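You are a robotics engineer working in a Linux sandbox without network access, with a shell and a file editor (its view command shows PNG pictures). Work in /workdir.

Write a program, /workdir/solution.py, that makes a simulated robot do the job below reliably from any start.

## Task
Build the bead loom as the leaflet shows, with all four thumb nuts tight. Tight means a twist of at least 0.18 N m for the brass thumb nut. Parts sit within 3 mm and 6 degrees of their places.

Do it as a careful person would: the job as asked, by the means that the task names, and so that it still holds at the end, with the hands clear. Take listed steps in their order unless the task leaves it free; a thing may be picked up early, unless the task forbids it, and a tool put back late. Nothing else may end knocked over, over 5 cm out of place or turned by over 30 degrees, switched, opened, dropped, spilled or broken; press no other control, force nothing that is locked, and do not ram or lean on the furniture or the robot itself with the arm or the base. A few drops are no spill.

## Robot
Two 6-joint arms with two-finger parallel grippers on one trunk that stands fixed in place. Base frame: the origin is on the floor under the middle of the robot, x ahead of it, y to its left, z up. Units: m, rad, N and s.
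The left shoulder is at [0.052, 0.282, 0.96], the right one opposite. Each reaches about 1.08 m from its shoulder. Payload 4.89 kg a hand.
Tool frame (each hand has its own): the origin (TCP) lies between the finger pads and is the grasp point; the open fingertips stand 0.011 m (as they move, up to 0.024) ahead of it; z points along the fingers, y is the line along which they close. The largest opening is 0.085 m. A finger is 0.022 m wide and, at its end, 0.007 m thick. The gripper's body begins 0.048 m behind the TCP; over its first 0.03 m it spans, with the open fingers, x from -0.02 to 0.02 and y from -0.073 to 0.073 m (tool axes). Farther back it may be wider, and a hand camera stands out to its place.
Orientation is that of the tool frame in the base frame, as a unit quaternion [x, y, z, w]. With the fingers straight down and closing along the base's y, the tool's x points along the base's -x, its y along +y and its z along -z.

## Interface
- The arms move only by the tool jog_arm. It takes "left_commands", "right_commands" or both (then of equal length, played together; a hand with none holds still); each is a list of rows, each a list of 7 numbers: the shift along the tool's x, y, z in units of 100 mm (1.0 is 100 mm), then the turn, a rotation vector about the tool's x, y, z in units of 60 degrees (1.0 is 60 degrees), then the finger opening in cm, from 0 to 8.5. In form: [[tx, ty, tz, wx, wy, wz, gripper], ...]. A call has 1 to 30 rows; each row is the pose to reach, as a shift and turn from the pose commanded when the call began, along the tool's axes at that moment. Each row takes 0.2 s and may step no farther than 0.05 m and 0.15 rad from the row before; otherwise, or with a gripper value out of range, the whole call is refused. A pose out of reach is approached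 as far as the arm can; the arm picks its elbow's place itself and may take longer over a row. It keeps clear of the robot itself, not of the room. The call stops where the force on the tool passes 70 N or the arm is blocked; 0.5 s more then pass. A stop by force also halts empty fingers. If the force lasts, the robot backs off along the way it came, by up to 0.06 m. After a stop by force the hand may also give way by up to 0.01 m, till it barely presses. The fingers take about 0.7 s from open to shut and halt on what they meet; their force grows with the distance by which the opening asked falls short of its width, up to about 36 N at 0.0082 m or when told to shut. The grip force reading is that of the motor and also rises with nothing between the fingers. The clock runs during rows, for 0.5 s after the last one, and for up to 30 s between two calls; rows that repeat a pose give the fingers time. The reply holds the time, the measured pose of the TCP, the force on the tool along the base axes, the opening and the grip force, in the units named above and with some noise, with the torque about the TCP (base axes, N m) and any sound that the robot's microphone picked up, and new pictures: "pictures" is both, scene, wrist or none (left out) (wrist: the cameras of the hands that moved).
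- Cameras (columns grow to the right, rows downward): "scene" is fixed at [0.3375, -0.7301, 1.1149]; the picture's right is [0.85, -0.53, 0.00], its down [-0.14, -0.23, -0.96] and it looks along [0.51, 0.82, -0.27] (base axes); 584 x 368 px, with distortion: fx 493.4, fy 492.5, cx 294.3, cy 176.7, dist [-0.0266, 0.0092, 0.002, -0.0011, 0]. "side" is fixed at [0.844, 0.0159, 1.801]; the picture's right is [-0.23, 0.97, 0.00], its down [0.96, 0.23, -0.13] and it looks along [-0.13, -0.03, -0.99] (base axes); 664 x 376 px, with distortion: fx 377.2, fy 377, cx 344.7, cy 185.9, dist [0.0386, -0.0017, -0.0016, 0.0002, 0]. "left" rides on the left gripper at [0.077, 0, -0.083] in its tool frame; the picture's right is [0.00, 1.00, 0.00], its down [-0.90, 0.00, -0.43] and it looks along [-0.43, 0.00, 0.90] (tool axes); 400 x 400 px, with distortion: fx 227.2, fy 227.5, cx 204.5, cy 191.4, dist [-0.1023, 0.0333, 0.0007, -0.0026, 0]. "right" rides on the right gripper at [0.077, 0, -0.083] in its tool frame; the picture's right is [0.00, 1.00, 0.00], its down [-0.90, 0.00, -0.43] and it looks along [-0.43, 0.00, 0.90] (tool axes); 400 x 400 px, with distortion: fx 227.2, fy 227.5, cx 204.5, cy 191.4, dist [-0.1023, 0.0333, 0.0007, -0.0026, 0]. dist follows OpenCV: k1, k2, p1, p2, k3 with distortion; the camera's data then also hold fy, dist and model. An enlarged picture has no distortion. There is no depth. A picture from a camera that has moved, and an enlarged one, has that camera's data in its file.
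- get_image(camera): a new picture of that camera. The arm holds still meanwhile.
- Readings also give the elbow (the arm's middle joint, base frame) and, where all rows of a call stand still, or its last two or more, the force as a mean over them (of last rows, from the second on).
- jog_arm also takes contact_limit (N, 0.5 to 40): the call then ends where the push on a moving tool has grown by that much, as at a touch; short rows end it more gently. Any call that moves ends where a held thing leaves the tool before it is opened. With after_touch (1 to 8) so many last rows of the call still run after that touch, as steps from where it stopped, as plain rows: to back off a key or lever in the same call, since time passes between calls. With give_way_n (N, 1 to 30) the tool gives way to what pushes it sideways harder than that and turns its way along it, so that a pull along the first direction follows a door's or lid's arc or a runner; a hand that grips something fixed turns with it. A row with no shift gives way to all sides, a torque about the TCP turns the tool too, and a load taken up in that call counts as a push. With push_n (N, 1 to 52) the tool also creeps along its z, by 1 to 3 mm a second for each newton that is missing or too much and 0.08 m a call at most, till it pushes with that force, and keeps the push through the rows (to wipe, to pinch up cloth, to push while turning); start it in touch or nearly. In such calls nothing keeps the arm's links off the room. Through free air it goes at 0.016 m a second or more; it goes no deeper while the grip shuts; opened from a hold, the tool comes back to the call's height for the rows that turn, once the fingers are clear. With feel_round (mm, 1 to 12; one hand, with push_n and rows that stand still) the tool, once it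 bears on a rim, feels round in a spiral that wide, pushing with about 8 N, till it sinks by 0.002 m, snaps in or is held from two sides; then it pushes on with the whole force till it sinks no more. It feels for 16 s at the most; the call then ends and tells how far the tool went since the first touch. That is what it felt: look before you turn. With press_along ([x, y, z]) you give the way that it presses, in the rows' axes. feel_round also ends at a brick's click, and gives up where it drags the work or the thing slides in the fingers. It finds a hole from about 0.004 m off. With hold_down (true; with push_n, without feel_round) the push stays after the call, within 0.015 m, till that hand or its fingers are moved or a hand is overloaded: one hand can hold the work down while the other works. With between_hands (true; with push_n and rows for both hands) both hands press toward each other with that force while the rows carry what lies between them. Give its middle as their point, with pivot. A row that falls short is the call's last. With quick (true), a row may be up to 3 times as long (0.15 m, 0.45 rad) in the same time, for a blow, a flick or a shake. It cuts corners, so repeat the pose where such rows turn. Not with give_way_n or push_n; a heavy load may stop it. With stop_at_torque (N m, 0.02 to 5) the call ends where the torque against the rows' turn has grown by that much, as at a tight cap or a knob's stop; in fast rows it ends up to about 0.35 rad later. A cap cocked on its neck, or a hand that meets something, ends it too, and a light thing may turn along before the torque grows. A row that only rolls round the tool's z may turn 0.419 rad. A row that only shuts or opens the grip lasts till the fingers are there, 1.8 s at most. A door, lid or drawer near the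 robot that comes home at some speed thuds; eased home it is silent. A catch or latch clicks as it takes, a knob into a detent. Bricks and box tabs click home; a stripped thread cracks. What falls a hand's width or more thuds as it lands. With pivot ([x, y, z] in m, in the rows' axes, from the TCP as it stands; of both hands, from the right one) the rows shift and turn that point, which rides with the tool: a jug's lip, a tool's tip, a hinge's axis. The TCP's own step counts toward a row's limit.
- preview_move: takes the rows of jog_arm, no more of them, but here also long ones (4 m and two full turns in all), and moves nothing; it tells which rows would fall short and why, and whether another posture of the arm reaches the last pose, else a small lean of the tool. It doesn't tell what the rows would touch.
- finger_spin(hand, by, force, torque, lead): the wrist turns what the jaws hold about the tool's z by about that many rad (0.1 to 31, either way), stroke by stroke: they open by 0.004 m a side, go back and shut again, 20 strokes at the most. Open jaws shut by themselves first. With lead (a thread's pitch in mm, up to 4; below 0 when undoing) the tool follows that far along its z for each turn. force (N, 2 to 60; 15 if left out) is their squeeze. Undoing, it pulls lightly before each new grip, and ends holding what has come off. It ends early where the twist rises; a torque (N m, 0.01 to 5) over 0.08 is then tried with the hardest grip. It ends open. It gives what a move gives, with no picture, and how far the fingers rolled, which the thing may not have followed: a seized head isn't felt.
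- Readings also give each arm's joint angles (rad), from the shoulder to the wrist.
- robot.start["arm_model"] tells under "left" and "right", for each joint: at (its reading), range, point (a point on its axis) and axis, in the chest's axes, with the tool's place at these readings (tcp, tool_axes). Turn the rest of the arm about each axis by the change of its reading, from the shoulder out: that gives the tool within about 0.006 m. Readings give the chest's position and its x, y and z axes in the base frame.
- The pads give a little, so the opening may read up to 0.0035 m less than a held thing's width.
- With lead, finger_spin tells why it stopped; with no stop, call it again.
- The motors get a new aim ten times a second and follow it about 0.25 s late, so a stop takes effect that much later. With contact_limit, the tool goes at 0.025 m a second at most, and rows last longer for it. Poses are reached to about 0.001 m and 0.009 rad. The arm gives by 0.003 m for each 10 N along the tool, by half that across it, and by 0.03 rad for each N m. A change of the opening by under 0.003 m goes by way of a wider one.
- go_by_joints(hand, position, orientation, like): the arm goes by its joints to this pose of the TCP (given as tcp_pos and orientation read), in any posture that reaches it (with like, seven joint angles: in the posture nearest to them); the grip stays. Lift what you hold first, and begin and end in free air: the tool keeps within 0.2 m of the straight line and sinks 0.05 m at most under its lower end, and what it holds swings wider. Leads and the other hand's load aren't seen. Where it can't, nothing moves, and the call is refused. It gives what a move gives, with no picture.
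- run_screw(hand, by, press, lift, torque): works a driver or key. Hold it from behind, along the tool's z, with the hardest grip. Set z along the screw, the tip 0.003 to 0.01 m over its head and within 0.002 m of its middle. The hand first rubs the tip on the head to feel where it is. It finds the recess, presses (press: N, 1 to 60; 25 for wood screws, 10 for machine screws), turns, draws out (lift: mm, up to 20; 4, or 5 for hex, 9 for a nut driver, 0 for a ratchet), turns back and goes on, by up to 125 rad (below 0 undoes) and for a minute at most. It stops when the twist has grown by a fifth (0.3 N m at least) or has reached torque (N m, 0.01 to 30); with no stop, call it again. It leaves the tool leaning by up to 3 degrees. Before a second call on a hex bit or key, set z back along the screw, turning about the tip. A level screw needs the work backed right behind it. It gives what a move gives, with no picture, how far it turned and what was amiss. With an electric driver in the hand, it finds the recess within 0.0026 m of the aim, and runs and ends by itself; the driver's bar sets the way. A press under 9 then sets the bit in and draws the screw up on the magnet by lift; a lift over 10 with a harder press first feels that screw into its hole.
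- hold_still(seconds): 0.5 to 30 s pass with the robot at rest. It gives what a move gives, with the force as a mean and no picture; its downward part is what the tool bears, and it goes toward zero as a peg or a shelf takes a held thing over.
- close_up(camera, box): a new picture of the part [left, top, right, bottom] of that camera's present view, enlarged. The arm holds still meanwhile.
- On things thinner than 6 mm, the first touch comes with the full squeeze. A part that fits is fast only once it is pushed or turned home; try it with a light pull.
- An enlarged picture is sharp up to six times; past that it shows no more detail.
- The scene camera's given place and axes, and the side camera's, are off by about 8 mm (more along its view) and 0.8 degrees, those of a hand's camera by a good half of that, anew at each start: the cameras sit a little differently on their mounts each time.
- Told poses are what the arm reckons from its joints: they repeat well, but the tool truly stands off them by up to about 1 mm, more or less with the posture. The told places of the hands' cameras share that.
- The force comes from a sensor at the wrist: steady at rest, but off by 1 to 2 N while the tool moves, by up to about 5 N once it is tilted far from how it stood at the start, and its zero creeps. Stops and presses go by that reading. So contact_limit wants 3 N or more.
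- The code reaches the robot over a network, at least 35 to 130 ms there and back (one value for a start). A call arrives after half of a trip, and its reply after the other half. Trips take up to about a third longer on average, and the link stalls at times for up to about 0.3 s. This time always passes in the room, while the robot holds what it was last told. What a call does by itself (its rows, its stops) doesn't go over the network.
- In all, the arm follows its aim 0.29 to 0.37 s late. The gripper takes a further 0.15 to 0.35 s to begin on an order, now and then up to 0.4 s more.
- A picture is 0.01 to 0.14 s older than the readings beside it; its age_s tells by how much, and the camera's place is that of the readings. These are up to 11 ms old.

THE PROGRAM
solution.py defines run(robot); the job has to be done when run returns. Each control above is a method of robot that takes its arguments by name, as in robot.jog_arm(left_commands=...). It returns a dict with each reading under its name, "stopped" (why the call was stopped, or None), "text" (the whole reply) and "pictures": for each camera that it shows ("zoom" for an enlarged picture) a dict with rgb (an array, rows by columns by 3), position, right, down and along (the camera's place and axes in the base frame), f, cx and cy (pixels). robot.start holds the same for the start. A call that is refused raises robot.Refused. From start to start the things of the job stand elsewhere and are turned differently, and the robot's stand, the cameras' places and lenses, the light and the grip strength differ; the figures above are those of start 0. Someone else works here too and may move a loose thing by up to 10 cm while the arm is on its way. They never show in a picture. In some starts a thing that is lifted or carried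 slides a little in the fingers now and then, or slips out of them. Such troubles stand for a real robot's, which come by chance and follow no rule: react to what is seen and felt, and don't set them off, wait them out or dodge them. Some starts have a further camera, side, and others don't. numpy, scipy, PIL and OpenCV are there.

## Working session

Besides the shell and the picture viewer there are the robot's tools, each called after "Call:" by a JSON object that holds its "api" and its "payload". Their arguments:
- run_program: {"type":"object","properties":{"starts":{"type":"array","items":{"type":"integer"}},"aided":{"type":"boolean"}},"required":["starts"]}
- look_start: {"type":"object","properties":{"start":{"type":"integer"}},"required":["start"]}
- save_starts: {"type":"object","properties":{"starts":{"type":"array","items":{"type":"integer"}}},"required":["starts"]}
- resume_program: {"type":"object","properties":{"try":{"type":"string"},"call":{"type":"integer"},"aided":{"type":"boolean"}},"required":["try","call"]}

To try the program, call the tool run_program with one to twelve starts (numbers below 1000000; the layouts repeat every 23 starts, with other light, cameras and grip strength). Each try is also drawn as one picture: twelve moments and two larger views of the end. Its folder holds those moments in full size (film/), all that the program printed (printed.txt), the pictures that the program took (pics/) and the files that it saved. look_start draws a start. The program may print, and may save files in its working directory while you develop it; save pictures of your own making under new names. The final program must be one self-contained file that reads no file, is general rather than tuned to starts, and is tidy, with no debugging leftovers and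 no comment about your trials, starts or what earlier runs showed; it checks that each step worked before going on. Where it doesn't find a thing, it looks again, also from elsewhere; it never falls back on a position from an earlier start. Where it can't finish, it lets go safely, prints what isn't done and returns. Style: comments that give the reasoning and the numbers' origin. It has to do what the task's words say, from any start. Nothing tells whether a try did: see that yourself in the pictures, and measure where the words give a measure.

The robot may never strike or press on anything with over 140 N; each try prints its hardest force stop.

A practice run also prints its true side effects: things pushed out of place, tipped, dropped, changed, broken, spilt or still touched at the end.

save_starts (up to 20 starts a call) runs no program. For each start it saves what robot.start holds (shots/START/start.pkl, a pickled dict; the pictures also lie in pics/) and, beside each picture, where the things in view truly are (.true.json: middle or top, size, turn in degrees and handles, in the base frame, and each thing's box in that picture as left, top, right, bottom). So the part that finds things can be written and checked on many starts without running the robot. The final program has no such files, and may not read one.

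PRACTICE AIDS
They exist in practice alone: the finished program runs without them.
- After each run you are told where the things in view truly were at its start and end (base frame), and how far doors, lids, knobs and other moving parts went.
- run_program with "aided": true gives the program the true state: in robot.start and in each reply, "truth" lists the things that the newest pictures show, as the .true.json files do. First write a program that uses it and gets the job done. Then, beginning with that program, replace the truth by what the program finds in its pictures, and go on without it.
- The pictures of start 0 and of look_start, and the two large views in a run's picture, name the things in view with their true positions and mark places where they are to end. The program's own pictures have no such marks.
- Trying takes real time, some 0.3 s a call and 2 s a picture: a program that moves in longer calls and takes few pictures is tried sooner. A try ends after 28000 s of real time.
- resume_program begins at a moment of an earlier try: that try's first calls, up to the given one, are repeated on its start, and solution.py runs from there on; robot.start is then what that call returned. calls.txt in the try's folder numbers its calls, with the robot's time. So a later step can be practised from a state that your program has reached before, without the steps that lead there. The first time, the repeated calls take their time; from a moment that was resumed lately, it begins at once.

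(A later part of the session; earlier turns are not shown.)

```bash
cd /workdir && sed -n 275,290p src/c_vision.py; sed -n 1,30p src/d_search.py; ls runs; cat dev/common.py | head -60; cat dev/ev1.py; cat dev/cases.py | head -60
```

```text
def find_pads(view, pads):
    """Shift a hand camera's mount until the pads' flanks lie on two light stripes in its picture."""
    light = np.ascontiguousarray(view.colours[..., 2])
    points, _, _, outward = pads.shape.rows.transpose(1, 0, 2)
    pairs = apply(inverse(view.told) @ pads.frame, np.stack([points - 1.2 * MM * outward, points + MM * outward]))
    shifts = np.array(list(itertools.product(range(-14, 15), repeat=3))) * MM
    inside, outside = (view.sample(light, view.project(apply(view.frame, row - shifts[:, None]))) for row in pairs)
    # The flank is evenly lit and about half as light again as the black rubber and plastic beside it.
    score = np.clip(inside - outside, -0.1, 0.35).mean(axis=1) - 0.5 * inside.std(axis=1)
    view.camera.frame = pose(shifts[score.argmax()])


# ---------------------------------------------------------------- finding things
class Plan:
    """A plan view: a grid about the origin of a level frame, filled in from pictures."""

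    def __init__(self, frame, half_size, cell):
        self.frame, self.cell = frame, cell
        x, y = np.meshgrid(*(np.arange(-half, half + cell / 2, cell) for half in half_size))
        self.points = apply(frame, np.stack([x, y, 0 * x], axis=-1))

    def gather(self, views, pictures, masks, height):
        """The mean of what the pictures show this high above each cell."""
        total, count = 0, 0
        for view, picture, mask in zip(views, pictures, masks):
            pixels = view.project(self.points + np.multiply.outer(height, Z))
            total, count = total + view.sample(picture * mask, pixels), count + view.sample(mask, pixels)
        return total / np.maximum(count, 1)

    def rectangles(self, image, size, halo, count, allowed=1):
        """Scores and frames of the rectangles that best fill with the image and have none around them."""
        half = np.array(size) / 2
        ticks = np.arange(-(reach := int(np.hypot(*(half + halo)) / self.cell)), reach + 1) * self.cell
        offsets = np.stack([*np.meshgrid(ticks, ticks), np.zeros((len(ticks),) * 2)], axis=-1)
        yaws = np.linspace(0, np.pi, 4 * int(0.4 * half[0] / self.cell) if size[0] > size[1] else 1, False)
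        scores = []
        for yaw in yaws:
            outside = (np.abs(offsets @ turn(yaw * Z))[..., :2] - half).max(axis=2)
            inner, ring = np.clip(0.5 - outside / self.cell, 0, 1), (outside > self.cell / 2) & (outside < halo)
            kernel = np.float32(inner / inner.sum() - ring / ring.sum())
002_start0
003_start0
004_start0
005_start18
006_start18
007_start0
007_start15
008_start13
008_start2
009_start18
010_start18
011_start18
012_start1
012_start11
012_start17
012_start2
012_start5
012_start7
012_start9
013_start0
014_start18
014_start2
014_start3
014_start6
015_start18
015_start2
015_start3
015_start6
016_start13
016_start3
016_start7
016_start9
017_start0
017_start11
017_start12
017_start17
017_start2
017_start5
018_start0
018_start1
018_start4
019_start10
019_start6
019_start8
import sys,glob,pickle,time
sys.path.insert(0,'/workdir/dev')
for f in sorted(glob.glob('/workdir/src/[a-h]_*.py')): exec(compile(open(f).read(),f,'exec'))
from mosaic import mosaic
np.set_printoptions(precision=2,suppress=True,linewidth=170)
SH={'base':BASE,'dish':DISH,'side':SIDE,'rail':RAIL,'roller':ROLLER,'bar':COIL,'nut':NUT,'board':BOARD}
def from_truth(t):
    sh=SH.get(t['name'].split()[-1])
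    if sh is None: return None
    p=np.array(t['centre'],float); yaw=np.radians(t['yaw'])
    if sh is BASE: p[2]-=0.042
    if sh is BOARD: p[2]=0.75; yaw+=np.pi/2
    if sh in(ROLLER,COIL): yaw+=np.pi/2
    return Thing(sh,pose(p,turn(Z*yaw)))
def mkview(s,mounts):
    h=s['cam']; r=s['read']
    if h not in('left','right'): return View(s['pic'])
    tool=pose(r[h+'_tcp_pos'],Rotation.from_quat(r[h+'_orientation']).as_matrix())
    v=View(s['pic'],mounts[h],[Thing(make_hand(round(r[h+'_grip_width']*1000)),tool)]); v.opening=r[h+'_grip_width']; return v
def overlay(v,things,k=3,crop=None,found=None):
    im=cv2.resize(v.rgb,None,fx=k,fy=k,interpolation=cv2.INTER_CUBIC)
    for t in things:
        P,_,o=t.shape.edges_from(apply(inverse(t.frame),v.frame[:3,3]))
        W=apply(t.frame,P); s=v.shows(W,things+v.hands if t.shape.name!='pads' else [])
        for (u,w),oo in zip((v.project(W[s])+0.5)*k-0.5,o[s]):
            cv2.circle(im,(int(u*16),int(w*16)),int(16*1.1),(255,0,0) if oo.any() else (0,255,0),-1,cv2.LINE_AA,4)
    if crop: im=im[crop[1]*k:crop[3]*k,crop[0]*k:crop[2]*k]
    return im
def show(t): return f"{t.shape.name} {t.position*1000} rot {np.degrees(turn_vector(t.frame))} s={t.support:.2f}"

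def truths(S):
    T=[]
    for s in S:
        for t in s['truth']:
            th=from_truth(t)
            if th and th.shape is not BOARD and not any(o.shape is th.shape and np.linalg.norm(o.position-th.position)<0.01 for o in T):
                th.tilt=t['tilt'] if th.shape not in(ROLLER,COIL) else 0
                if th.shape is SIDE and th.tilt>80: th.frame=th.frame@spin(X,np.pi/2)
                T.append(th)
    rails=[t for t in T if t.shape is RAIL]
    return Thing(BOARD,pose([*np.mean([t.position[:2] for t in rails],0),0.75],rails[0].frame[:3,:3])@shift(y=0.215)),T
RUNS=sorted(glob.glob('/workdir/runs/012_*'))+['/workdir/runs/008_start13']

import json
def startview(r,h,mount):
    j=json.load(open(f'{r}/pics/000_{h}.json')); j['rgb']=cv2.imread(f'{r}/pics/000_{h}.png')[...,::-1]
    st=pickle.load(open('/workdir/shots/%s/start.pkl'%r.split('start')[-1],'rb'))
    if h not in('left','right'): return View(st['pictures'][h])
    tool=pose(st[h+'_tcp_pos'],Rotation.from_quat(st[h+'_orientation']).as_matrix())
    return View(st['pictures'][h],mount,[Thing(make_hand(85),tool)])

def calibrated(r):
    S=pickle.load(open(r+'/shots.pkl','rb'))
    board,T=truths(S); cams={h:Camera() for h in('left','right')}
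    V=[mkview(s,cams) for s in S]
    for h in cams:
        W=[v for v in V if v.camera is cams[h]]
        if not W: continue
        v0=startview(r,h,cams[h]); pads=(v0,Thing(make_pads(0.085),v0.hands[0].frame))
        find_pads(*pads); b=Thing(BOARD,board.frame)
from ev import *
import collections
R=collections.defaultdict(list)
for c in cases('refine',*sys.argv[1:]):
    t0=time.time(); r=Bench(c['bench']).refine(TH(c['thing']),VW(c),[TH(o) for o in c['others']]); e=err(c,r)
    if e is None: continue
    R[r.shape.name].append(np.r_[np.abs(e),r.support,time.time()-t0])
    if np.abs(e[:3]).max()>2.5 or abs(e[3])>2 or r.support<0.6 or (abs(e[4])>4 and r.shape not in (ROLLER,COIL)): print(c['run'],c['n'],r.shape.name,e,'s=%.2f'%r.support,'%.1fs'%(time.time()-t0))
for k,v in R.items(): print(k,len(v),np.median(v,axis=0))
# cases.py RUN...: replays a try with its own solution.py and saves the inputs of every vision step in a neutral form
import sys,glob,pickle,os,io,contextlib,cv2,numpy as np
def unpack(r):
    r=dict(r)
    if r.get('pictures'): r['pictures']={k:dict(p,rgb=cv2.imdecode(np.frombuffer(p['rgb'],np.uint8),1)) for k,p in r['pictures'].items()}
    return r
class End(BaseException): pass
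class Replay:
    class Refused(Exception): pass
    def __init__(s,d): s.calls=pickle.load(open(d+'/calls.pkl','rb')); s.start=unpack(s.calls[0][2]); s.n=0; s.truth=s.start.get('truth'); s.pics={}
    def __getattr__(s,name):
        def g(**k):
            s.n+=1
            if s.n>=len(s.calls): raise End()
            m,a,r=s.calls[s.n]; assert m==name,(s.n,m,name)
            if isinstance(r,str): raise s.Refused(r)
            if r.get('pictures'): s.truth=r.get('truth')
            return unpack(r)
        return g
def collect(d):
    G={}; exec(compile(open(d+'/solution.py').read().split('# ================= development')[0],'s','exec'),G); R=Replay(d); out=[]; J=[None]; depth=[0]
    looms={}; ml=G['make_loom']
    def make_loom(f): s=ml(f); looms[id(s)]=f; return s
    G['make_loom']=make_loom
    hands={}; mh=G['make_hand']
    def make_hand(f): s=mh(f); hands[id(s)]=f; return s
    G['make_hand']=make_hand
    th=lambda t:(t.shape.name,t.frame.copy(),looms.get(id(t.shape),hands.get(id(t.shape))))
    oi=G['View'].__init__
    def vi(s,*a,**k): oi(s,*a,**k); s.call=R.n
    G['View'].__init__=vi
    vw=lambda v:dict(call=v.call,cam=v.camera.frame.copy(),felt=v.camera.felt,hands=[th(h) for h in v.hands])
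    def hook(cls,name,f):
        old=getattr(G[cls],name)
        def g(self,*a,**k):
            c=f(self,*a,**k) if not depth[0] else None
            if c: c.update(kind=name,n=R.n,truth=R.truth,run=os.path.basename(d)); out.append(c)
            depth[0]+=1
            try: return old(self,*a,**k)
            finally: depth[0]-=1
        setattr(G[cls],name,g)
    site=lambda j:dict(bench=j.site.bench.frame.copy(),base=j.site.base.frame.copy() if j.site.base else None,filled=j.site.filled,loose=[th(p) for p in j.site.loose])
    hook('Bench','search',lambda s,shape,count,views,others:dict(bench=s.frame.copy(),shape=shape.name,count=count,views=[vw(v) for v in views],others=[th(o) for o in others]))
    hook('Bench','refine',lambda s,t,views,others,rough=False:dict(bench=s.frame.copy(),thing=th(t),views=[vw(v) for v in views],others=[th(o) for o in others]))
    hook('Job','see_held',lambda s,arm,view,others=():dict(site(s),tool=arm.tool,thing=(s.held[arm].part.shape.name,arm.tool@G['inverse'](s.held[arm].grip.frame),None),views=[vw(view)],others=[th(o) for o in others]))
    hook('Job','refit_loom',lambda s,views,others=():dict(site(s),views=[vw(v) for v in views],others=[th(o) for o in others]))
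    hook('Job','sits_in',lambda s,index,views:dict(site(s),index=index,views=[vw(v) for v in views]))
    with contextlib.redirect_stdout(io.StringIO()):
        try: G['run'](R)
        except BaseException as e: err=repr(e)
        else: err=''
    pickle.dump(out,open(d+'/cases.pkl','wb')); print(d,len(out),R.n,len(R.calls),err[:80])
if __name__=='__main__':
    for p in sys.argv[1:]:
        for d in sorted(glob.glob(f'/workdir/runs/{p}*')):
            if not os.path.exists(d+'/cases.pkl'): collect(d)
```

```bash
cd /workdir && grep -h -A14 "> take_stock" runs/01[6-9]*/log.txt | grep -c . ; grep -hE "^ +(nut|side|rail|roller|coil bar|dish)@" runs/01[6-9]*/log.txt | sed -E 's/^ +([a-z ]+)@.* s=([0-9.]+).*/\1 \2/' | awk '{k=$1; v=$NF; n[k]++; if(v<0.6) a[k]++; if(v<0.7) b[k]++; if(v<0.8) c[k]++} END{for(k in n) print k, n[k], "<.6:",a[k], "<.7:",b[k], "<.8:",c[k]}'; grep -hE "^ +(nut|side|rail|roller|coil bar|dish)@.* s=0\.[0-6]" runs/01[6-9]*/log.txt; timeout 500 python3 dev/ev1.py 016 017 018 2>&1 | tail -40
```

```text
1631
side 91 <.6: 1 <.7: 1 <.8: 12
dish 35 <.6: 1 <.7: 2 <.8: 7
nut 317 <.6:  <.7: 6 <.8: 52
rail 141 <.6:  <.7: 3 <.8: 10
roller 103 <.6:  <.7: 22 <.8: 90
coil 125 <.6: 51 <.7: 102 <.8: 121
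    coil bar@[ 801.2 -180.5  766.8] yaw 0.2 tilt 0.0 s=0.59 err [1.2 0.5 0.8] true yaw -90.0 tilt 15
    coil bar@[ 933.7 -178.2  766.8] yaw -1.7 tilt 0.0 s=0.54 err [-1.3  2.8  0.8] true yaw -90.0 tilt 15
    dish@[908.6 343.6 770. ] yaw 87.3 tilt 8.7 s=0.64 err [-2.4 -0.4  5. ] true yaw 90.0 tilt 0
    coil bar@[ 934.8 -179.3  766.8] yaw 0.9 tilt 0.0 s=0.62 err [-0.2  1.7  0.8] true yaw -90.0 tilt 15
    coil bar@[ 799.8 -180.8  766.8] yaw -0.1 tilt 0.0 s=0.60 err [-0.2  0.2  0.8] true yaw -90.0 tilt 15
    coil bar@[ 934.1 -180.4  766.8] yaw -0.5 tilt 0.0 s=0.60 err [-0.9  0.6  0.8] true yaw -91.0 tilt 15
    rail@[ 810.  -213.7  762.6] yaw 0.1 tilt 0.0 s=0.69 err [-0.   1.3  0.6] true yaw 0.0 tilt 0
    rail@[ 809.8 -163.8  762.6] yaw -0.1 tilt 0.0 s=0.68 err [-0.2  1.2  0.6] true yaw 0.0 tilt 0
    coil bar@[ 749.6 -279.6  766.6] yaw 2.4 tilt 0.0 s=0.56 err [-0.4  1.4  0.6] true yaw -90.0 tilt 15
    coil bar@[ 883.  -275.8  766.6] yaw -3.0 tilt 0.0 s=0.54 err [-2.   5.2  0.6] true yaw -90.0 tilt 15
    roller@[933.9 333.5 765.7] yaw 1.6 tilt 0.0 s=0.68 err [-1.1 -0.5 -0.3] true yaw -90.0 tilt 15
    coil bar@[ 800.  -283.1  765.7] yaw 0.1 tilt 0.0 s=0.61 err [ 0.  -2.1 -0.3] true yaw -90.0 tilt 15
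    coil bar@[ 934.7 -282.7  765.7] yaw 0.6 tilt 0.0 s=0.53 err [-0.3 -1.7 -0.3] true yaw -90.0 tilt 15
    nut@[ 688.2 -225.2  751.9] yaw -105.6 tilt 52.4 s=0.61 err [ 1.2 -2.2 -0.1] true yaw -98.0 tilt 63
    side@[856.3 249.7 757.7] yaw 0.4 tilt 90.0 s=0.45 err [ 1.3  0.7 -3.3] true yaw 0.0 tilt 98
    rail@[ 860.9 -217.1  761.7] yaw 0.0 tilt 0.0 s=0.68 err [ 0.9 -2.1 -0.3] true yaw 0.0 tilt 0
    coil bar@[ 936.  -281.3  765.7] yaw 1.4 tilt 0.0 s=0.66 err [ 1.  -0.3 -0.3] true yaw -90.0 tilt 15
    coil bar@[ 800.1 -282.9  765.7] yaw -0.0 tilt 0.0 s=0.63 err [ 0.1 -1.9 -0.3] true yaw -90.0 tilt 15
    nut@[733.6  36.1 756.7] yaw 4.0 tilt 0.0 s=0.68 err [ 0.6 -1.9 -0.3] true yaw -80.0 tilt 0
    roller@[933.8 333.6 765.7] yaw 1.3 tilt 0.0 s=0.69 err [-1.2 -0.4 -0.3] true yaw -90.0 tilt 15
    coil bar@[ 799.6 -283.1  765.7] yaw 0.5 tilt 0.0 s=0.59 err [-0.4 -2.1 -0.3] true yaw -90.0 tilt 15
    coil bar@[ 934.9 -279.9  765.7] yaw -3.2 tilt 0.0 s=0.47 err [-0.1  1.1 -0.3] true yaw -90.0 tilt 15
    nut@[733.8  38.3 756.7] yaw -1.6 tilt 0.0 s=0.69 err [ 0.8  0.3 -0.3] true yaw -80.0 tilt 0
    nut@[ 687.7 -224.2  751.7] yaw -103.0 tilt 53.0 s=0.62 err [ 0.7 -2.2 -0.3] true yaw -97.0 tilt 63
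    nut@[680.6 188.5 746.7] yaw 5.8 tilt 0.0 s=0.68 err [ 0.6 -1.5 -0.3] true yaw 92.0 tilt 0
    coil bar@[ 800.  -230.5  766. ] yaw -0.1 tilt 0.0 s=0.64 err [ 0.   0.5 -0. ] true yaw -90.0 tilt 15
    coil bar@[ 933.  -227.6  766. ] yaw -2.2 tilt 0.0 s=0.64 err [-2.   3.4 -0. ] true yaw -90.0 tilt 15
    coil bar@[ 934.3 -230.4  766. ] yaw -0.2 tilt 0.0 s=0.65 err [-0.7  0.6 -0. ] true yaw -90.0 tilt 15
    coil bar@[878.7 -24.6 756.5] yaw -2.2 tilt 0.0 s=0.61 err [ 1.7  1.4 -6.5] true yaw 93.0 tilt 18
    coil bar@[ 749.4 -280.7  766.1] yaw -0.2 tilt 0.0 s=0.66 err [-0.6  0.3  0.1] true yaw -90.0 tilt 15
    coil bar@[ 883.7 -280.7  766.1] yaw 0.4 tilt 0.0 s=0.61 err [-1.3  0.3  0.1] true yaw -90.0 tilt 15
    coil bar@[ 749.2 -280.9  766.1] yaw -0.1 tilt 0.0 s=0.68 err [-0.8  0.1  0.1] true yaw -90.0 tilt 15
    coil bar@[ 884.5 -282.2  766.1] yaw -3.0 tilt 0.0 s=0.60 err [-0.5 -1.2  0.1] true yaw -90.0 tilt 15
    roller@[883.9 333.1 766.1] yaw 0.2 tilt 0.0 s=0.69 err [-1.1 -0.9  0.1] true yaw -90.0 tilt 15
    coil bar@[ 749.2 -280.8  766.1] yaw -0.7 tilt 0.0 s=0.65 err [-0.8  0.2  0.1] true yaw -90.0 tilt 15
    coil bar@[ 883.7 -280.9  766.1] yaw 1.1 tilt 0.0 s=0.54 err [-1.3  0.1  0.1] true yaw -90.0 tilt 15
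    coil bar@[ 749.1 -280.5  766.1] yaw -0.0 tilt 0.0 s=0.69 err [-0.9  0.5  0.1] true yaw -90.0 tilt 15
    coil bar@[ 884.1 -280.5  766.1] yaw 1.1 tilt 0.0 s=0.60 err [-0.9  0.5  0.1] true yaw -90.0 tilt 15
    roller@[883.8 333.8 766.1] yaw 1.4 tilt 0.0 s=0.69 err [-1.2 -0.2  0.1] true yaw -90.0 tilt 15
    coil bar@[ 749.2 -280.7  766.1] yaw 0.2 tilt 0.0 s=0.65 err [-0.8  0.3  0.1] true yaw -90.0 tilt 15
    coil bar@[ 884.  -280.2  766.1] yaw 6.0 tilt 0.0 s=0.55 err [-1.   0.8  0.1] true yaw -90.0 tilt 15
    coil bar@[ 749.  -280.9  766.1] yaw 0.1 tilt 0.0 s=0.65 err [-1.   0.1  0.1] true yaw -90.0 tilt 15
    coil bar@[ 883.5 -280.4  766.1] yaw 0.8 tilt 0.0 s=0.55 err [-1.5  0.6  0.1] true yaw -90.0 tilt 15
    coil bar@[ 884.3 -280.9  766.1] yaw 0.7 tilt 0.0 s=0.58 err [-0.7  0.1  0.1] true yaw -90.0 tilt 15
    coil bar@[ 749.  -280.7  766.1] yaw -0.2 tilt 0.0 s=0.69 err [-1.   0.3  0.1] true yaw -90.0 tilt 15
    coil bar@[ 880.2 -280.5  766.1] yaw 5.7 tilt 0.0 s=0.51 err [-4.8  0.5  0.1] true yaw -90.0 tilt 15
    coil bar@[ 749.2 -280.9  766.1] yaw 0.4 tilt 0.0 s=0.65 err [-0.8  0.1  0.1] true yaw -90.0 tilt 15
    coil bar@[ 883.7 -280.5  766.1] yaw 0.4 tilt 0.0 s=0.56 err [-1.3  0.5  0.1] true yaw -90.0 tilt 15
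    coil bar@[ 749.  -280.8  766.1] yaw -0.3 tilt 0.0 s=0.67 err [-1.   0.2  0.1] true yaw -90.0 tilt 15
    coil bar@[ 883.4 -281.   766.1] yaw 0.8 tilt 0.0 s=0.63 err [-1.6  0.   0.1] true yaw -90.0 tilt 15
    coil bar@[ 748.8 -280.8  766.1] yaw 0.1 tilt 0.0 s=0.67 err [-1.2  0.2  0.1] true yaw -90.0 tilt 15
    coil bar@[ 883.7 -280.8  766.1] yaw 0.1 tilt 0.0 s=0.60 err [-1.3  0.2  0.1] true yaw -90.0 tilt 15
    coil bar@[ 748.9 -280.9  766.1] yaw -0.8 tilt 0.0 s=0.59 err [-1.1  0.1  0.1] true yaw -90.0 tilt 15
    coil bar@[ 883.4 -280.6  766.1] yaw 0.8 tilt 0.0 s=0.55 err [-1.6  0.4  0.1] true yaw -90.0 tilt 15
    coil bar@[ 749.4 -280.7  766.1] yaw -0.1 tilt 0.0 s=0.69 err [-0.6  0.3  0.1] true yaw -90.0 tilt 15
    coil bar@[ 883.8 -280.3  766.1] yaw 0.3 tilt 0.0 s=0.62 err [-1.2  0.7  0.1] true yaw -90.0 tilt 15
    coil bar@[ 749.1 -280.7  766.1] yaw 0.1 tilt 0.0 s=0.67 err [-0.9  0.3  0.1] true yaw -90.0 tilt 15
    coil bar@[ 884.5 -280.2  766.1] yaw 6.1 tilt 0.0 s=0.57 err [-0.5  0.8  0.1] true yaw -90.0 tilt 15
    roller@[934.2 383.5 766. ] yaw 0.4 tilt 0.0 s=0.67 err [-0.8 -0.5  0. ] true yaw -90.0 tilt 15
    coil bar@[ 800.3 -230.7  766. ] yaw -0.1 tilt 0.0 s=0.64 err [0.3 0.3 0. ] true yaw -90.0 tilt 15
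    coil bar@[ 934.1 -230.3  766. ] yaw 0.8 tilt 0.0 s=0.62 err [-0.9  0.7  0. ] true yaw -90.0 tilt 15
    roller@[934.2 333.4 766. ] yaw -0.5 tilt 0.0 s=0.67 err [-0.8 -0.6 -0. ] true yaw -90.0 tilt 15
    coil bar@[ 933.9 -280.5  766. ] yaw -0.1 tilt 0.0 s=0.66 err [-1.1  0.5 -0. ] true yaw -90.0 tilt 15
    roller@[934.  332.8 766. ] yaw -1.3 tilt 0.0 s=0.65 err [-1.  -1.2 -0. ] true yaw -90.0 tilt 15
    coil bar@[ 933.  -279.9  766. ] yaw 0.0 tilt 0.0 s=0.66 err [-2.   1.1 -0. ] true yaw -90.0 tilt 15
    roller@[884.3 383.3 766.1] yaw 0.1 tilt 0.0 s=0.68 err [-0.7 -0.7  0.1] true yaw -90.0 tilt 15
    coil bar@[ 749.9 -230.9  766.1] yaw -0.7 tilt 0.0 s=0.49 err [-0.1  0.1  0.1] true yaw -90.0 tilt 15
    coil bar@[ 883.8 -228.9  766.1] yaw -3.2 tilt 0.0 s=0.53 err [-1.2  2.1  0.1] true yaw -90.0 tilt 15
    dish@[702.7 435.8 757.1] yaw 8.4 tilt 11.2 s=0.47 err [  3.7 -19.2   2.1] true yaw -172.0 tilt 11
    roller@[750.  383.3 766.1] yaw -0.9 tilt 0.0 s=0.67 err [-0.  -0.7  0.1] true yaw -90.0 tilt 15
    roller@[884.6 383.8 766.1] yaw -2.0 tilt 0.0 s=0.62 err [-0.4 -0.2  0.1] true yaw -90.0 tilt 15
    coil bar@[ 748.8 -228.2  766.1] yaw 2.3 tilt 0.0 s=0.62 err [-1.2  2.8  0.1] true yaw -90.0 tilt 15
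    coil bar@[ 883.6 -228.6  766.1] yaw -2.5 tilt 0.0 s=0.51 err [-1.4  2.4  0.1] true yaw -90.0 tilt 15
    coil bar@[799.9 261.4 765.9] yaw 46.1 tilt 0.0 s=0.62 err [-0.1  0.4 -0.1] true yaw -45.0 tilt 15
    coil bar@[ 799.8 -330.9  766.4] yaw 0.0 tilt 0.0 s=0.67 err [-0.2  0.1  0.4] true yaw -90.0 tilt 15
    coil bar@[ 931.8 -331.1  766.4] yaw -1.7 tilt 0.0 s=0.47 err [-3.2 -0.1  0.4] true yaw -90.0 tilt 15
    coil bar@[ 749.3 -280.3  766. ] yaw -0.2 tilt 0.0 s=0.65 err [-0.7  0.7 -0. ] true yaw -90.0 tilt 15
    coil bar@[ 883.8 -282.1  766. ] yaw -3.4 tilt 0.0 s=0.59 err [-1.2 -1.1 -0. ] true yaw -90.0 tilt 15
    roller@[934.  283.5 766.2] yaw -0.7 tilt 0.0 s=0.68 err [-1.  -0.5  0.2] true yaw -90.0 tilt 15
    coil bar@[ 934.6 -328.4  766.2] yaw -2.2 tilt 0.0 s=0.57 err [-0.4  2.6  0.2] true yaw -90.0 tilt 15
    coil bar@[ 800.3 -330.   766.2] yaw -1.1 tilt 0.0 s=0.52 err [0.3 1.  0.2] true yaw -90.0 tilt 15
    coil bar@[ 932.4 -328.7  766.2] yaw 0.6 tilt 0.0 s=0.50 err [-2.6  2.3  0.2] true yaw -90.0 tilt 15
    coil bar@[ 798.5 -327.   766.2] yaw 2.1 tilt 0.0 s=0.56 err [-1.5  4.   0.2] true yaw -90.0 tilt 15
    coil bar@[ 934.5 -330.2  766.2] yaw 0.4 tilt 0.0 s=0.59 err [-0.5  0.8  0.2] true yaw -90.0 tilt 15
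    coil bar@[ 800.6 -329.4  766.2] yaw 5.8 tilt 0.0 s=0.42 err [0.6 1.6 0.2] true yaw -90.0 tilt 15
    coil bar@[ 800.2 -330.3  766.2] yaw -0.2 tilt 0.0 s=0.53 err [0.2 0.7 0.2] true yaw -90.0 tilt 15
    coil bar@[ 933.8 -328.5  766.2] yaw -2.1 tilt 0.0 s=0.54 err [-1.2  2.5  0.2] true yaw -90.0 tilt 15
    coil bar@[ 799.9 -330.6  766.2] yaw -0.3 tilt 0.0 s=0.51 err [-0.1  0.4  0.2] true yaw -90.0 tilt 15
    coil bar@[ 931.7 -328.4  766.2] yaw 2.5 tilt 0.0 s=0.58 err [-3.3  2.6  0.2] true yaw -90.0 tilt 15
    coil bar@[ 933.7 -330.2  766.2] yaw -0.1 tilt 0.0 s=0.55 err [-1.3  0.8  0.2] true yaw -90.0 tilt 15
    coil bar@[ 799.  -330.6  766.2] yaw 0.5 tilt 0.0 s=0.47 err [-1.   0.4  0.2] true yaw -90.0 tilt 15
    coil bar@[ 799.8 -329.9  766.2] yaw -0.6 tilt 0.0 s=0.53 err [-0.2  1.1  0.2] true yaw -90.0 tilt 15
    coil bar@[ 932.8 -329.1  766.2] yaw -0.3 tilt 0.0 s=0.54 err [-2.2  1.9  0.2] true yaw -90.0 tilt 15
    roller@[933.9 283.5 766.2] yaw -1.4 tilt 0.0 s=0.66 err [-1.1 -0.5  0.2] true yaw -90.0 tilt 15
    coil bar@[ 931.3 -328.2  766.2] yaw 1.7 tilt 0.0 s=0.57 err [-3.7  2.8  0.2] true yaw -90.0 tilt 15
    coil bar@[ 799.7 -330.4  766.2] yaw 0.0 tilt 0.0 s=0.49 err [-0.3  0.6  0.2] true yaw -90.0 tilt 15
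    roller@[884.8 383.9 766.6] yaw -0.7 tilt 0.0 s=0.67 err [-0.2 -0.1  0.6] true yaw -90.0 tilt 15
    coil bar@[ 748.5 -230.9  766.6] yaw 0.4 tilt 0.0 s=0.65 err [-1.5  0.1  0.6] true yaw -90.0 tilt 15
    coil bar@[ 882.6 -232.7  766.6] yaw 2.7 tilt 0.0 s=0.57 err [-2.4 -1.7  0.6] true yaw -90.0 tilt 15
    roller@[884.8 383.  766.6] yaw -2.6 tilt 0.0 s=0.65 err [-0.2 -1.   0.6] true yaw -90.0 tilt 15
    coil bar@[ 748.6 -231.   766.6] yaw -0.4 tilt 0.0 s=0.67 err [-1.4 -0.   0.6] true yaw -90.0 tilt 15
    coil bar@[ 881.3 -230.1  766.6] yaw 0.0 tilt 0.0 s=0.63 err [-3.7  0.9  0.6] true yaw -90.0 tilt 15
    coil bar@[ 882.  -231.3  766.6] yaw 1.2 tilt 0.0 s=0.59 err [-3.  -0.3  0.6] true yaw -90.0 tilt 15
    coil bar@[ 748.6 -231.1  766.6] yaw 1.0 tilt 0.0 s=0.59 err [-1.4 -0.1  0.6] true yaw -90.0 tilt 15
    roller@[884.8 383.7 766.6] yaw -0.2 tilt 0.0 s=0.68 err [-0.2 -0.3  0.6] true yaw -90.0 tilt 15
    coil bar@[ 882.7 -232.5  766.6] yaw 3.1 tilt 0.0 s=0.55 err [-2.3 -1.5  0.6] true yaw -90.0 tilt 15
    roller@[884.1 376.2 766.7] yaw 10.1 tilt 5.4 s=0.65 err [-1.9 -1.8  3.7] true yaw -75.0 tilt 51
    coil bar@[ 748.5 -230.9  766.6] yaw -0.1 tilt 0.0 s=0.68 err [-1.5  0.1  0.6] true yaw -90.0 tilt 15
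    coil bar@[ 882.3 -231.6  766.6] yaw 1.1 tilt 0.0 s=0.63 err [-2.7 -0.6  0.6] true yaw -90.0 tilt 15
    nut@[660.6  40.6 757.6] yaw 1.2 tilt 0.0 s=0.62 err [-1.4 -1.4  0.6] true yaw 22.0 tilt 0
    roller@[822.2 226.4 761.4] yaw 1.8 tilt 0.0 s=0.67 err [ 0.2 -0.6  0.4] true yaw 92.0 tilt 99
    coil bar@[ 882.5 -231.3  766.6] yaw 1.2 tilt 0.0 s=0.62 err [-2.5 -0.3  0.6] true yaw -90.0 tilt 15
    coil bar@[ 748.5 -231.2  766.6] yaw 1.2 tilt 0.0 s=0.61 err [-1.5 -0.2  0.6] true yaw -90.0 tilt 15
    coil bar@[ 748.9 -231.5  766.6] yaw 0.4 tilt 0.0 s=0.68 err [-1.1 -0.5  0.6] true yaw -90.0 tilt 15
    coil bar@[ 883.7 -231.4  766.6] yaw -0.1 tilt 0.0 s=0.58 err [-1.3 -0.4  0.6] true yaw -90.0 tilt 15
    roller@[822.2 226.9 761.4] yaw 2.0 tilt 0.0 s=0.66 err [ 0.2 -0.1  0.4] true yaw 92.0 tilt 99
    coil bar@[ 881.9 -230.7  766.6] yaw -0.8 tilt 0.0 s=0.66 err [-3.1  0.3  0.6] true yaw -90.0 tilt 15
    roller@[821.7 226.5 761.4] yaw 1.8 tilt 0.0 s=0.69 err [-0.3 -0.5  0.4] true yaw 92.0 tilt 99
    coil bar@[ 882.9 -231.2  766.6] yaw 1.2 tilt 0.0 s=0.63 err [-2.1 -0.2  0.6] true yaw -90.0 tilt 15
    coil bar@[ 748.3 -231.1  766.6] yaw -0.8 tilt 0.0 s=0.58 err [-1.7 -0.1  0.6] true yaw -90.0 tilt 15
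    roller@[822.5 226.9 761.4] yaw 2.3 tilt 0.0 s=0.67 err [ 0.5 -0.1  0.4] true yaw 92.0 tilt 99
    coil bar@[ 748.6 -231.1  766.6] yaw -0.1 tilt 0.0 s=0.69 err [-1.4 -0.1  0.6] true yaw -90.0 tilt 15
    coil bar@[ 881.3 -229.1  766.6] yaw 2.4 tilt 0.0 s=0.60 err [-3.7  1.9  0.6] true yaw -90.0 tilt 15
    roller@[822.4 226.8 761.4] yaw 1.3 tilt 0.0 s=0.67 err [ 0.4 -0.2  0.4] true yaw 92.0 tilt 99
    coil bar@[ 749.1 -231.2  766.6] yaw 0.8 tilt 0.0 s=0.67 err [-0.9 -0.2  0.6] true yaw -90.0 tilt 15
    coil bar@[ 882.4 -230.6  766.6] yaw 5.7 tilt 0.0 s=0.49 err [-2.6  0.4  0.6] true yaw -90.0 tilt 15
    coil bar@[ 884.7 -229.9  766. ] yaw 1.2 tilt 0.0 s=0.54 err [-0.3  1.1 -0. ] true yaw -90.0 tilt 15
    roller@[883.8 384.1 766. ] yaw 0.7 tilt 0.0 s=0.69 err [-1.2  0.1 -0. ] true yaw -90.0 tilt 15
    coil bar@[ 749.1 -231.1  766. ] yaw 0.2 tilt 0.0 s=0.56 err [-0.9 -0.1 -0. ] true yaw -90.0 tilt 15
    coil bar@[ 884.4 -228.   766. ] yaw -1.0 tilt 0.0 s=0.58 err [-0.6  3.  -0. ] true yaw -90.0 tilt 15
    coil bar@[ 884.1 -230.2  766. ] yaw 0.1 tilt 0.0 s=0.54 err [-0.9  0.8 -0. ] true yaw -90.0 tilt 15
    coil bar@[ 749.1 -230.1  766. ] yaw 0.7 tilt 0.0 s=0.57 err [-0.9  0.9 -0. ] true yaw -90.0 tilt 15
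    coil bar@[ 749.4 -230.7  766. ] yaw -0.1 tilt 0.0 s=0.65 err [-0.6  0.3 -0. ] true yaw -90.0 tilt 15
    coil bar@[ 882.1 -227.9  770.9] yaw -1.0 tilt 3.1 s=0.59 err [-2.9  3.1  4.9] true yaw -90.0 tilt 15
    coil bar@[ 749.4 -230.4  766. ] yaw -0.1 tilt 0.0 s=0.64 err [-0.6  0.6 -0. ] true yaw -90.0 tilt 15
    coil bar@[ 881.7 -229.5  766. ] yaw 4.8 tilt 0.0 s=0.49 err [-3.3  1.5 -0. ] true yaw -90.0 tilt 15
016_start13 50 dish [-0.95  1.44 -5.22  0.2   0.  ] s=0.82 0.2s
016_start7 28 dish [ 0.61  0.76 -0.32  0.08  0.  ] s=0.56 0.3s
016_start7 38 dish [ 0.06  0.83 -0.32 -0.06  0.  ] s=0.45 0.1s
016_start7 52 dish [-0.27  1.07 -0.32 -0.11  0.  ] s=0.44 0.1s
016_start7 111 side [-41.5    0.38  -4.32   0.15  -9.  ] s=0.15 0.1s
016_start7 113 side [-46.21   0.06  -4.32   0.18  -9.  ] s=0.16 0.1s
016_start7 160 side [  0.74 -43.11  -0.32   0.33   0.  ] s=0.30 0.1s
016_start9 189 coil bar [ 1.15  0.23  2.44 -2.77 14.01] s=0.74 0.2s
016_start9 226 coil bar [ 3.46 -0.04 -6.91 -1.97  0.  ] s=0.46 0.2s
016_start9 288 coil bar [101.69 -15.33 -54.91  -3.36   0.  ] s=0.04 0.2s
side 14 [0.61 0.4  0.55 0.17 0.   0.85 0.14]
dish 11 [0.63 0.6  0.32 0.2  0.   0.8  0.2 ]
nut 26 [0.66 0.29 0.55 0.   0.   0.86 0.1 ]
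base 8 [0.39 0.35 0.44 0.19 0.   0.81 0.08]
roller 8 [0.73 0.18 0.44 0.07 0.   0.78 0.16]
coil bar 14 [0.88 0.41 0.78 0.08 0.   0.76 0.2 ]
rail 6 [0.67 0.57 0.55 0.05 0.   0.91 0.14]
```

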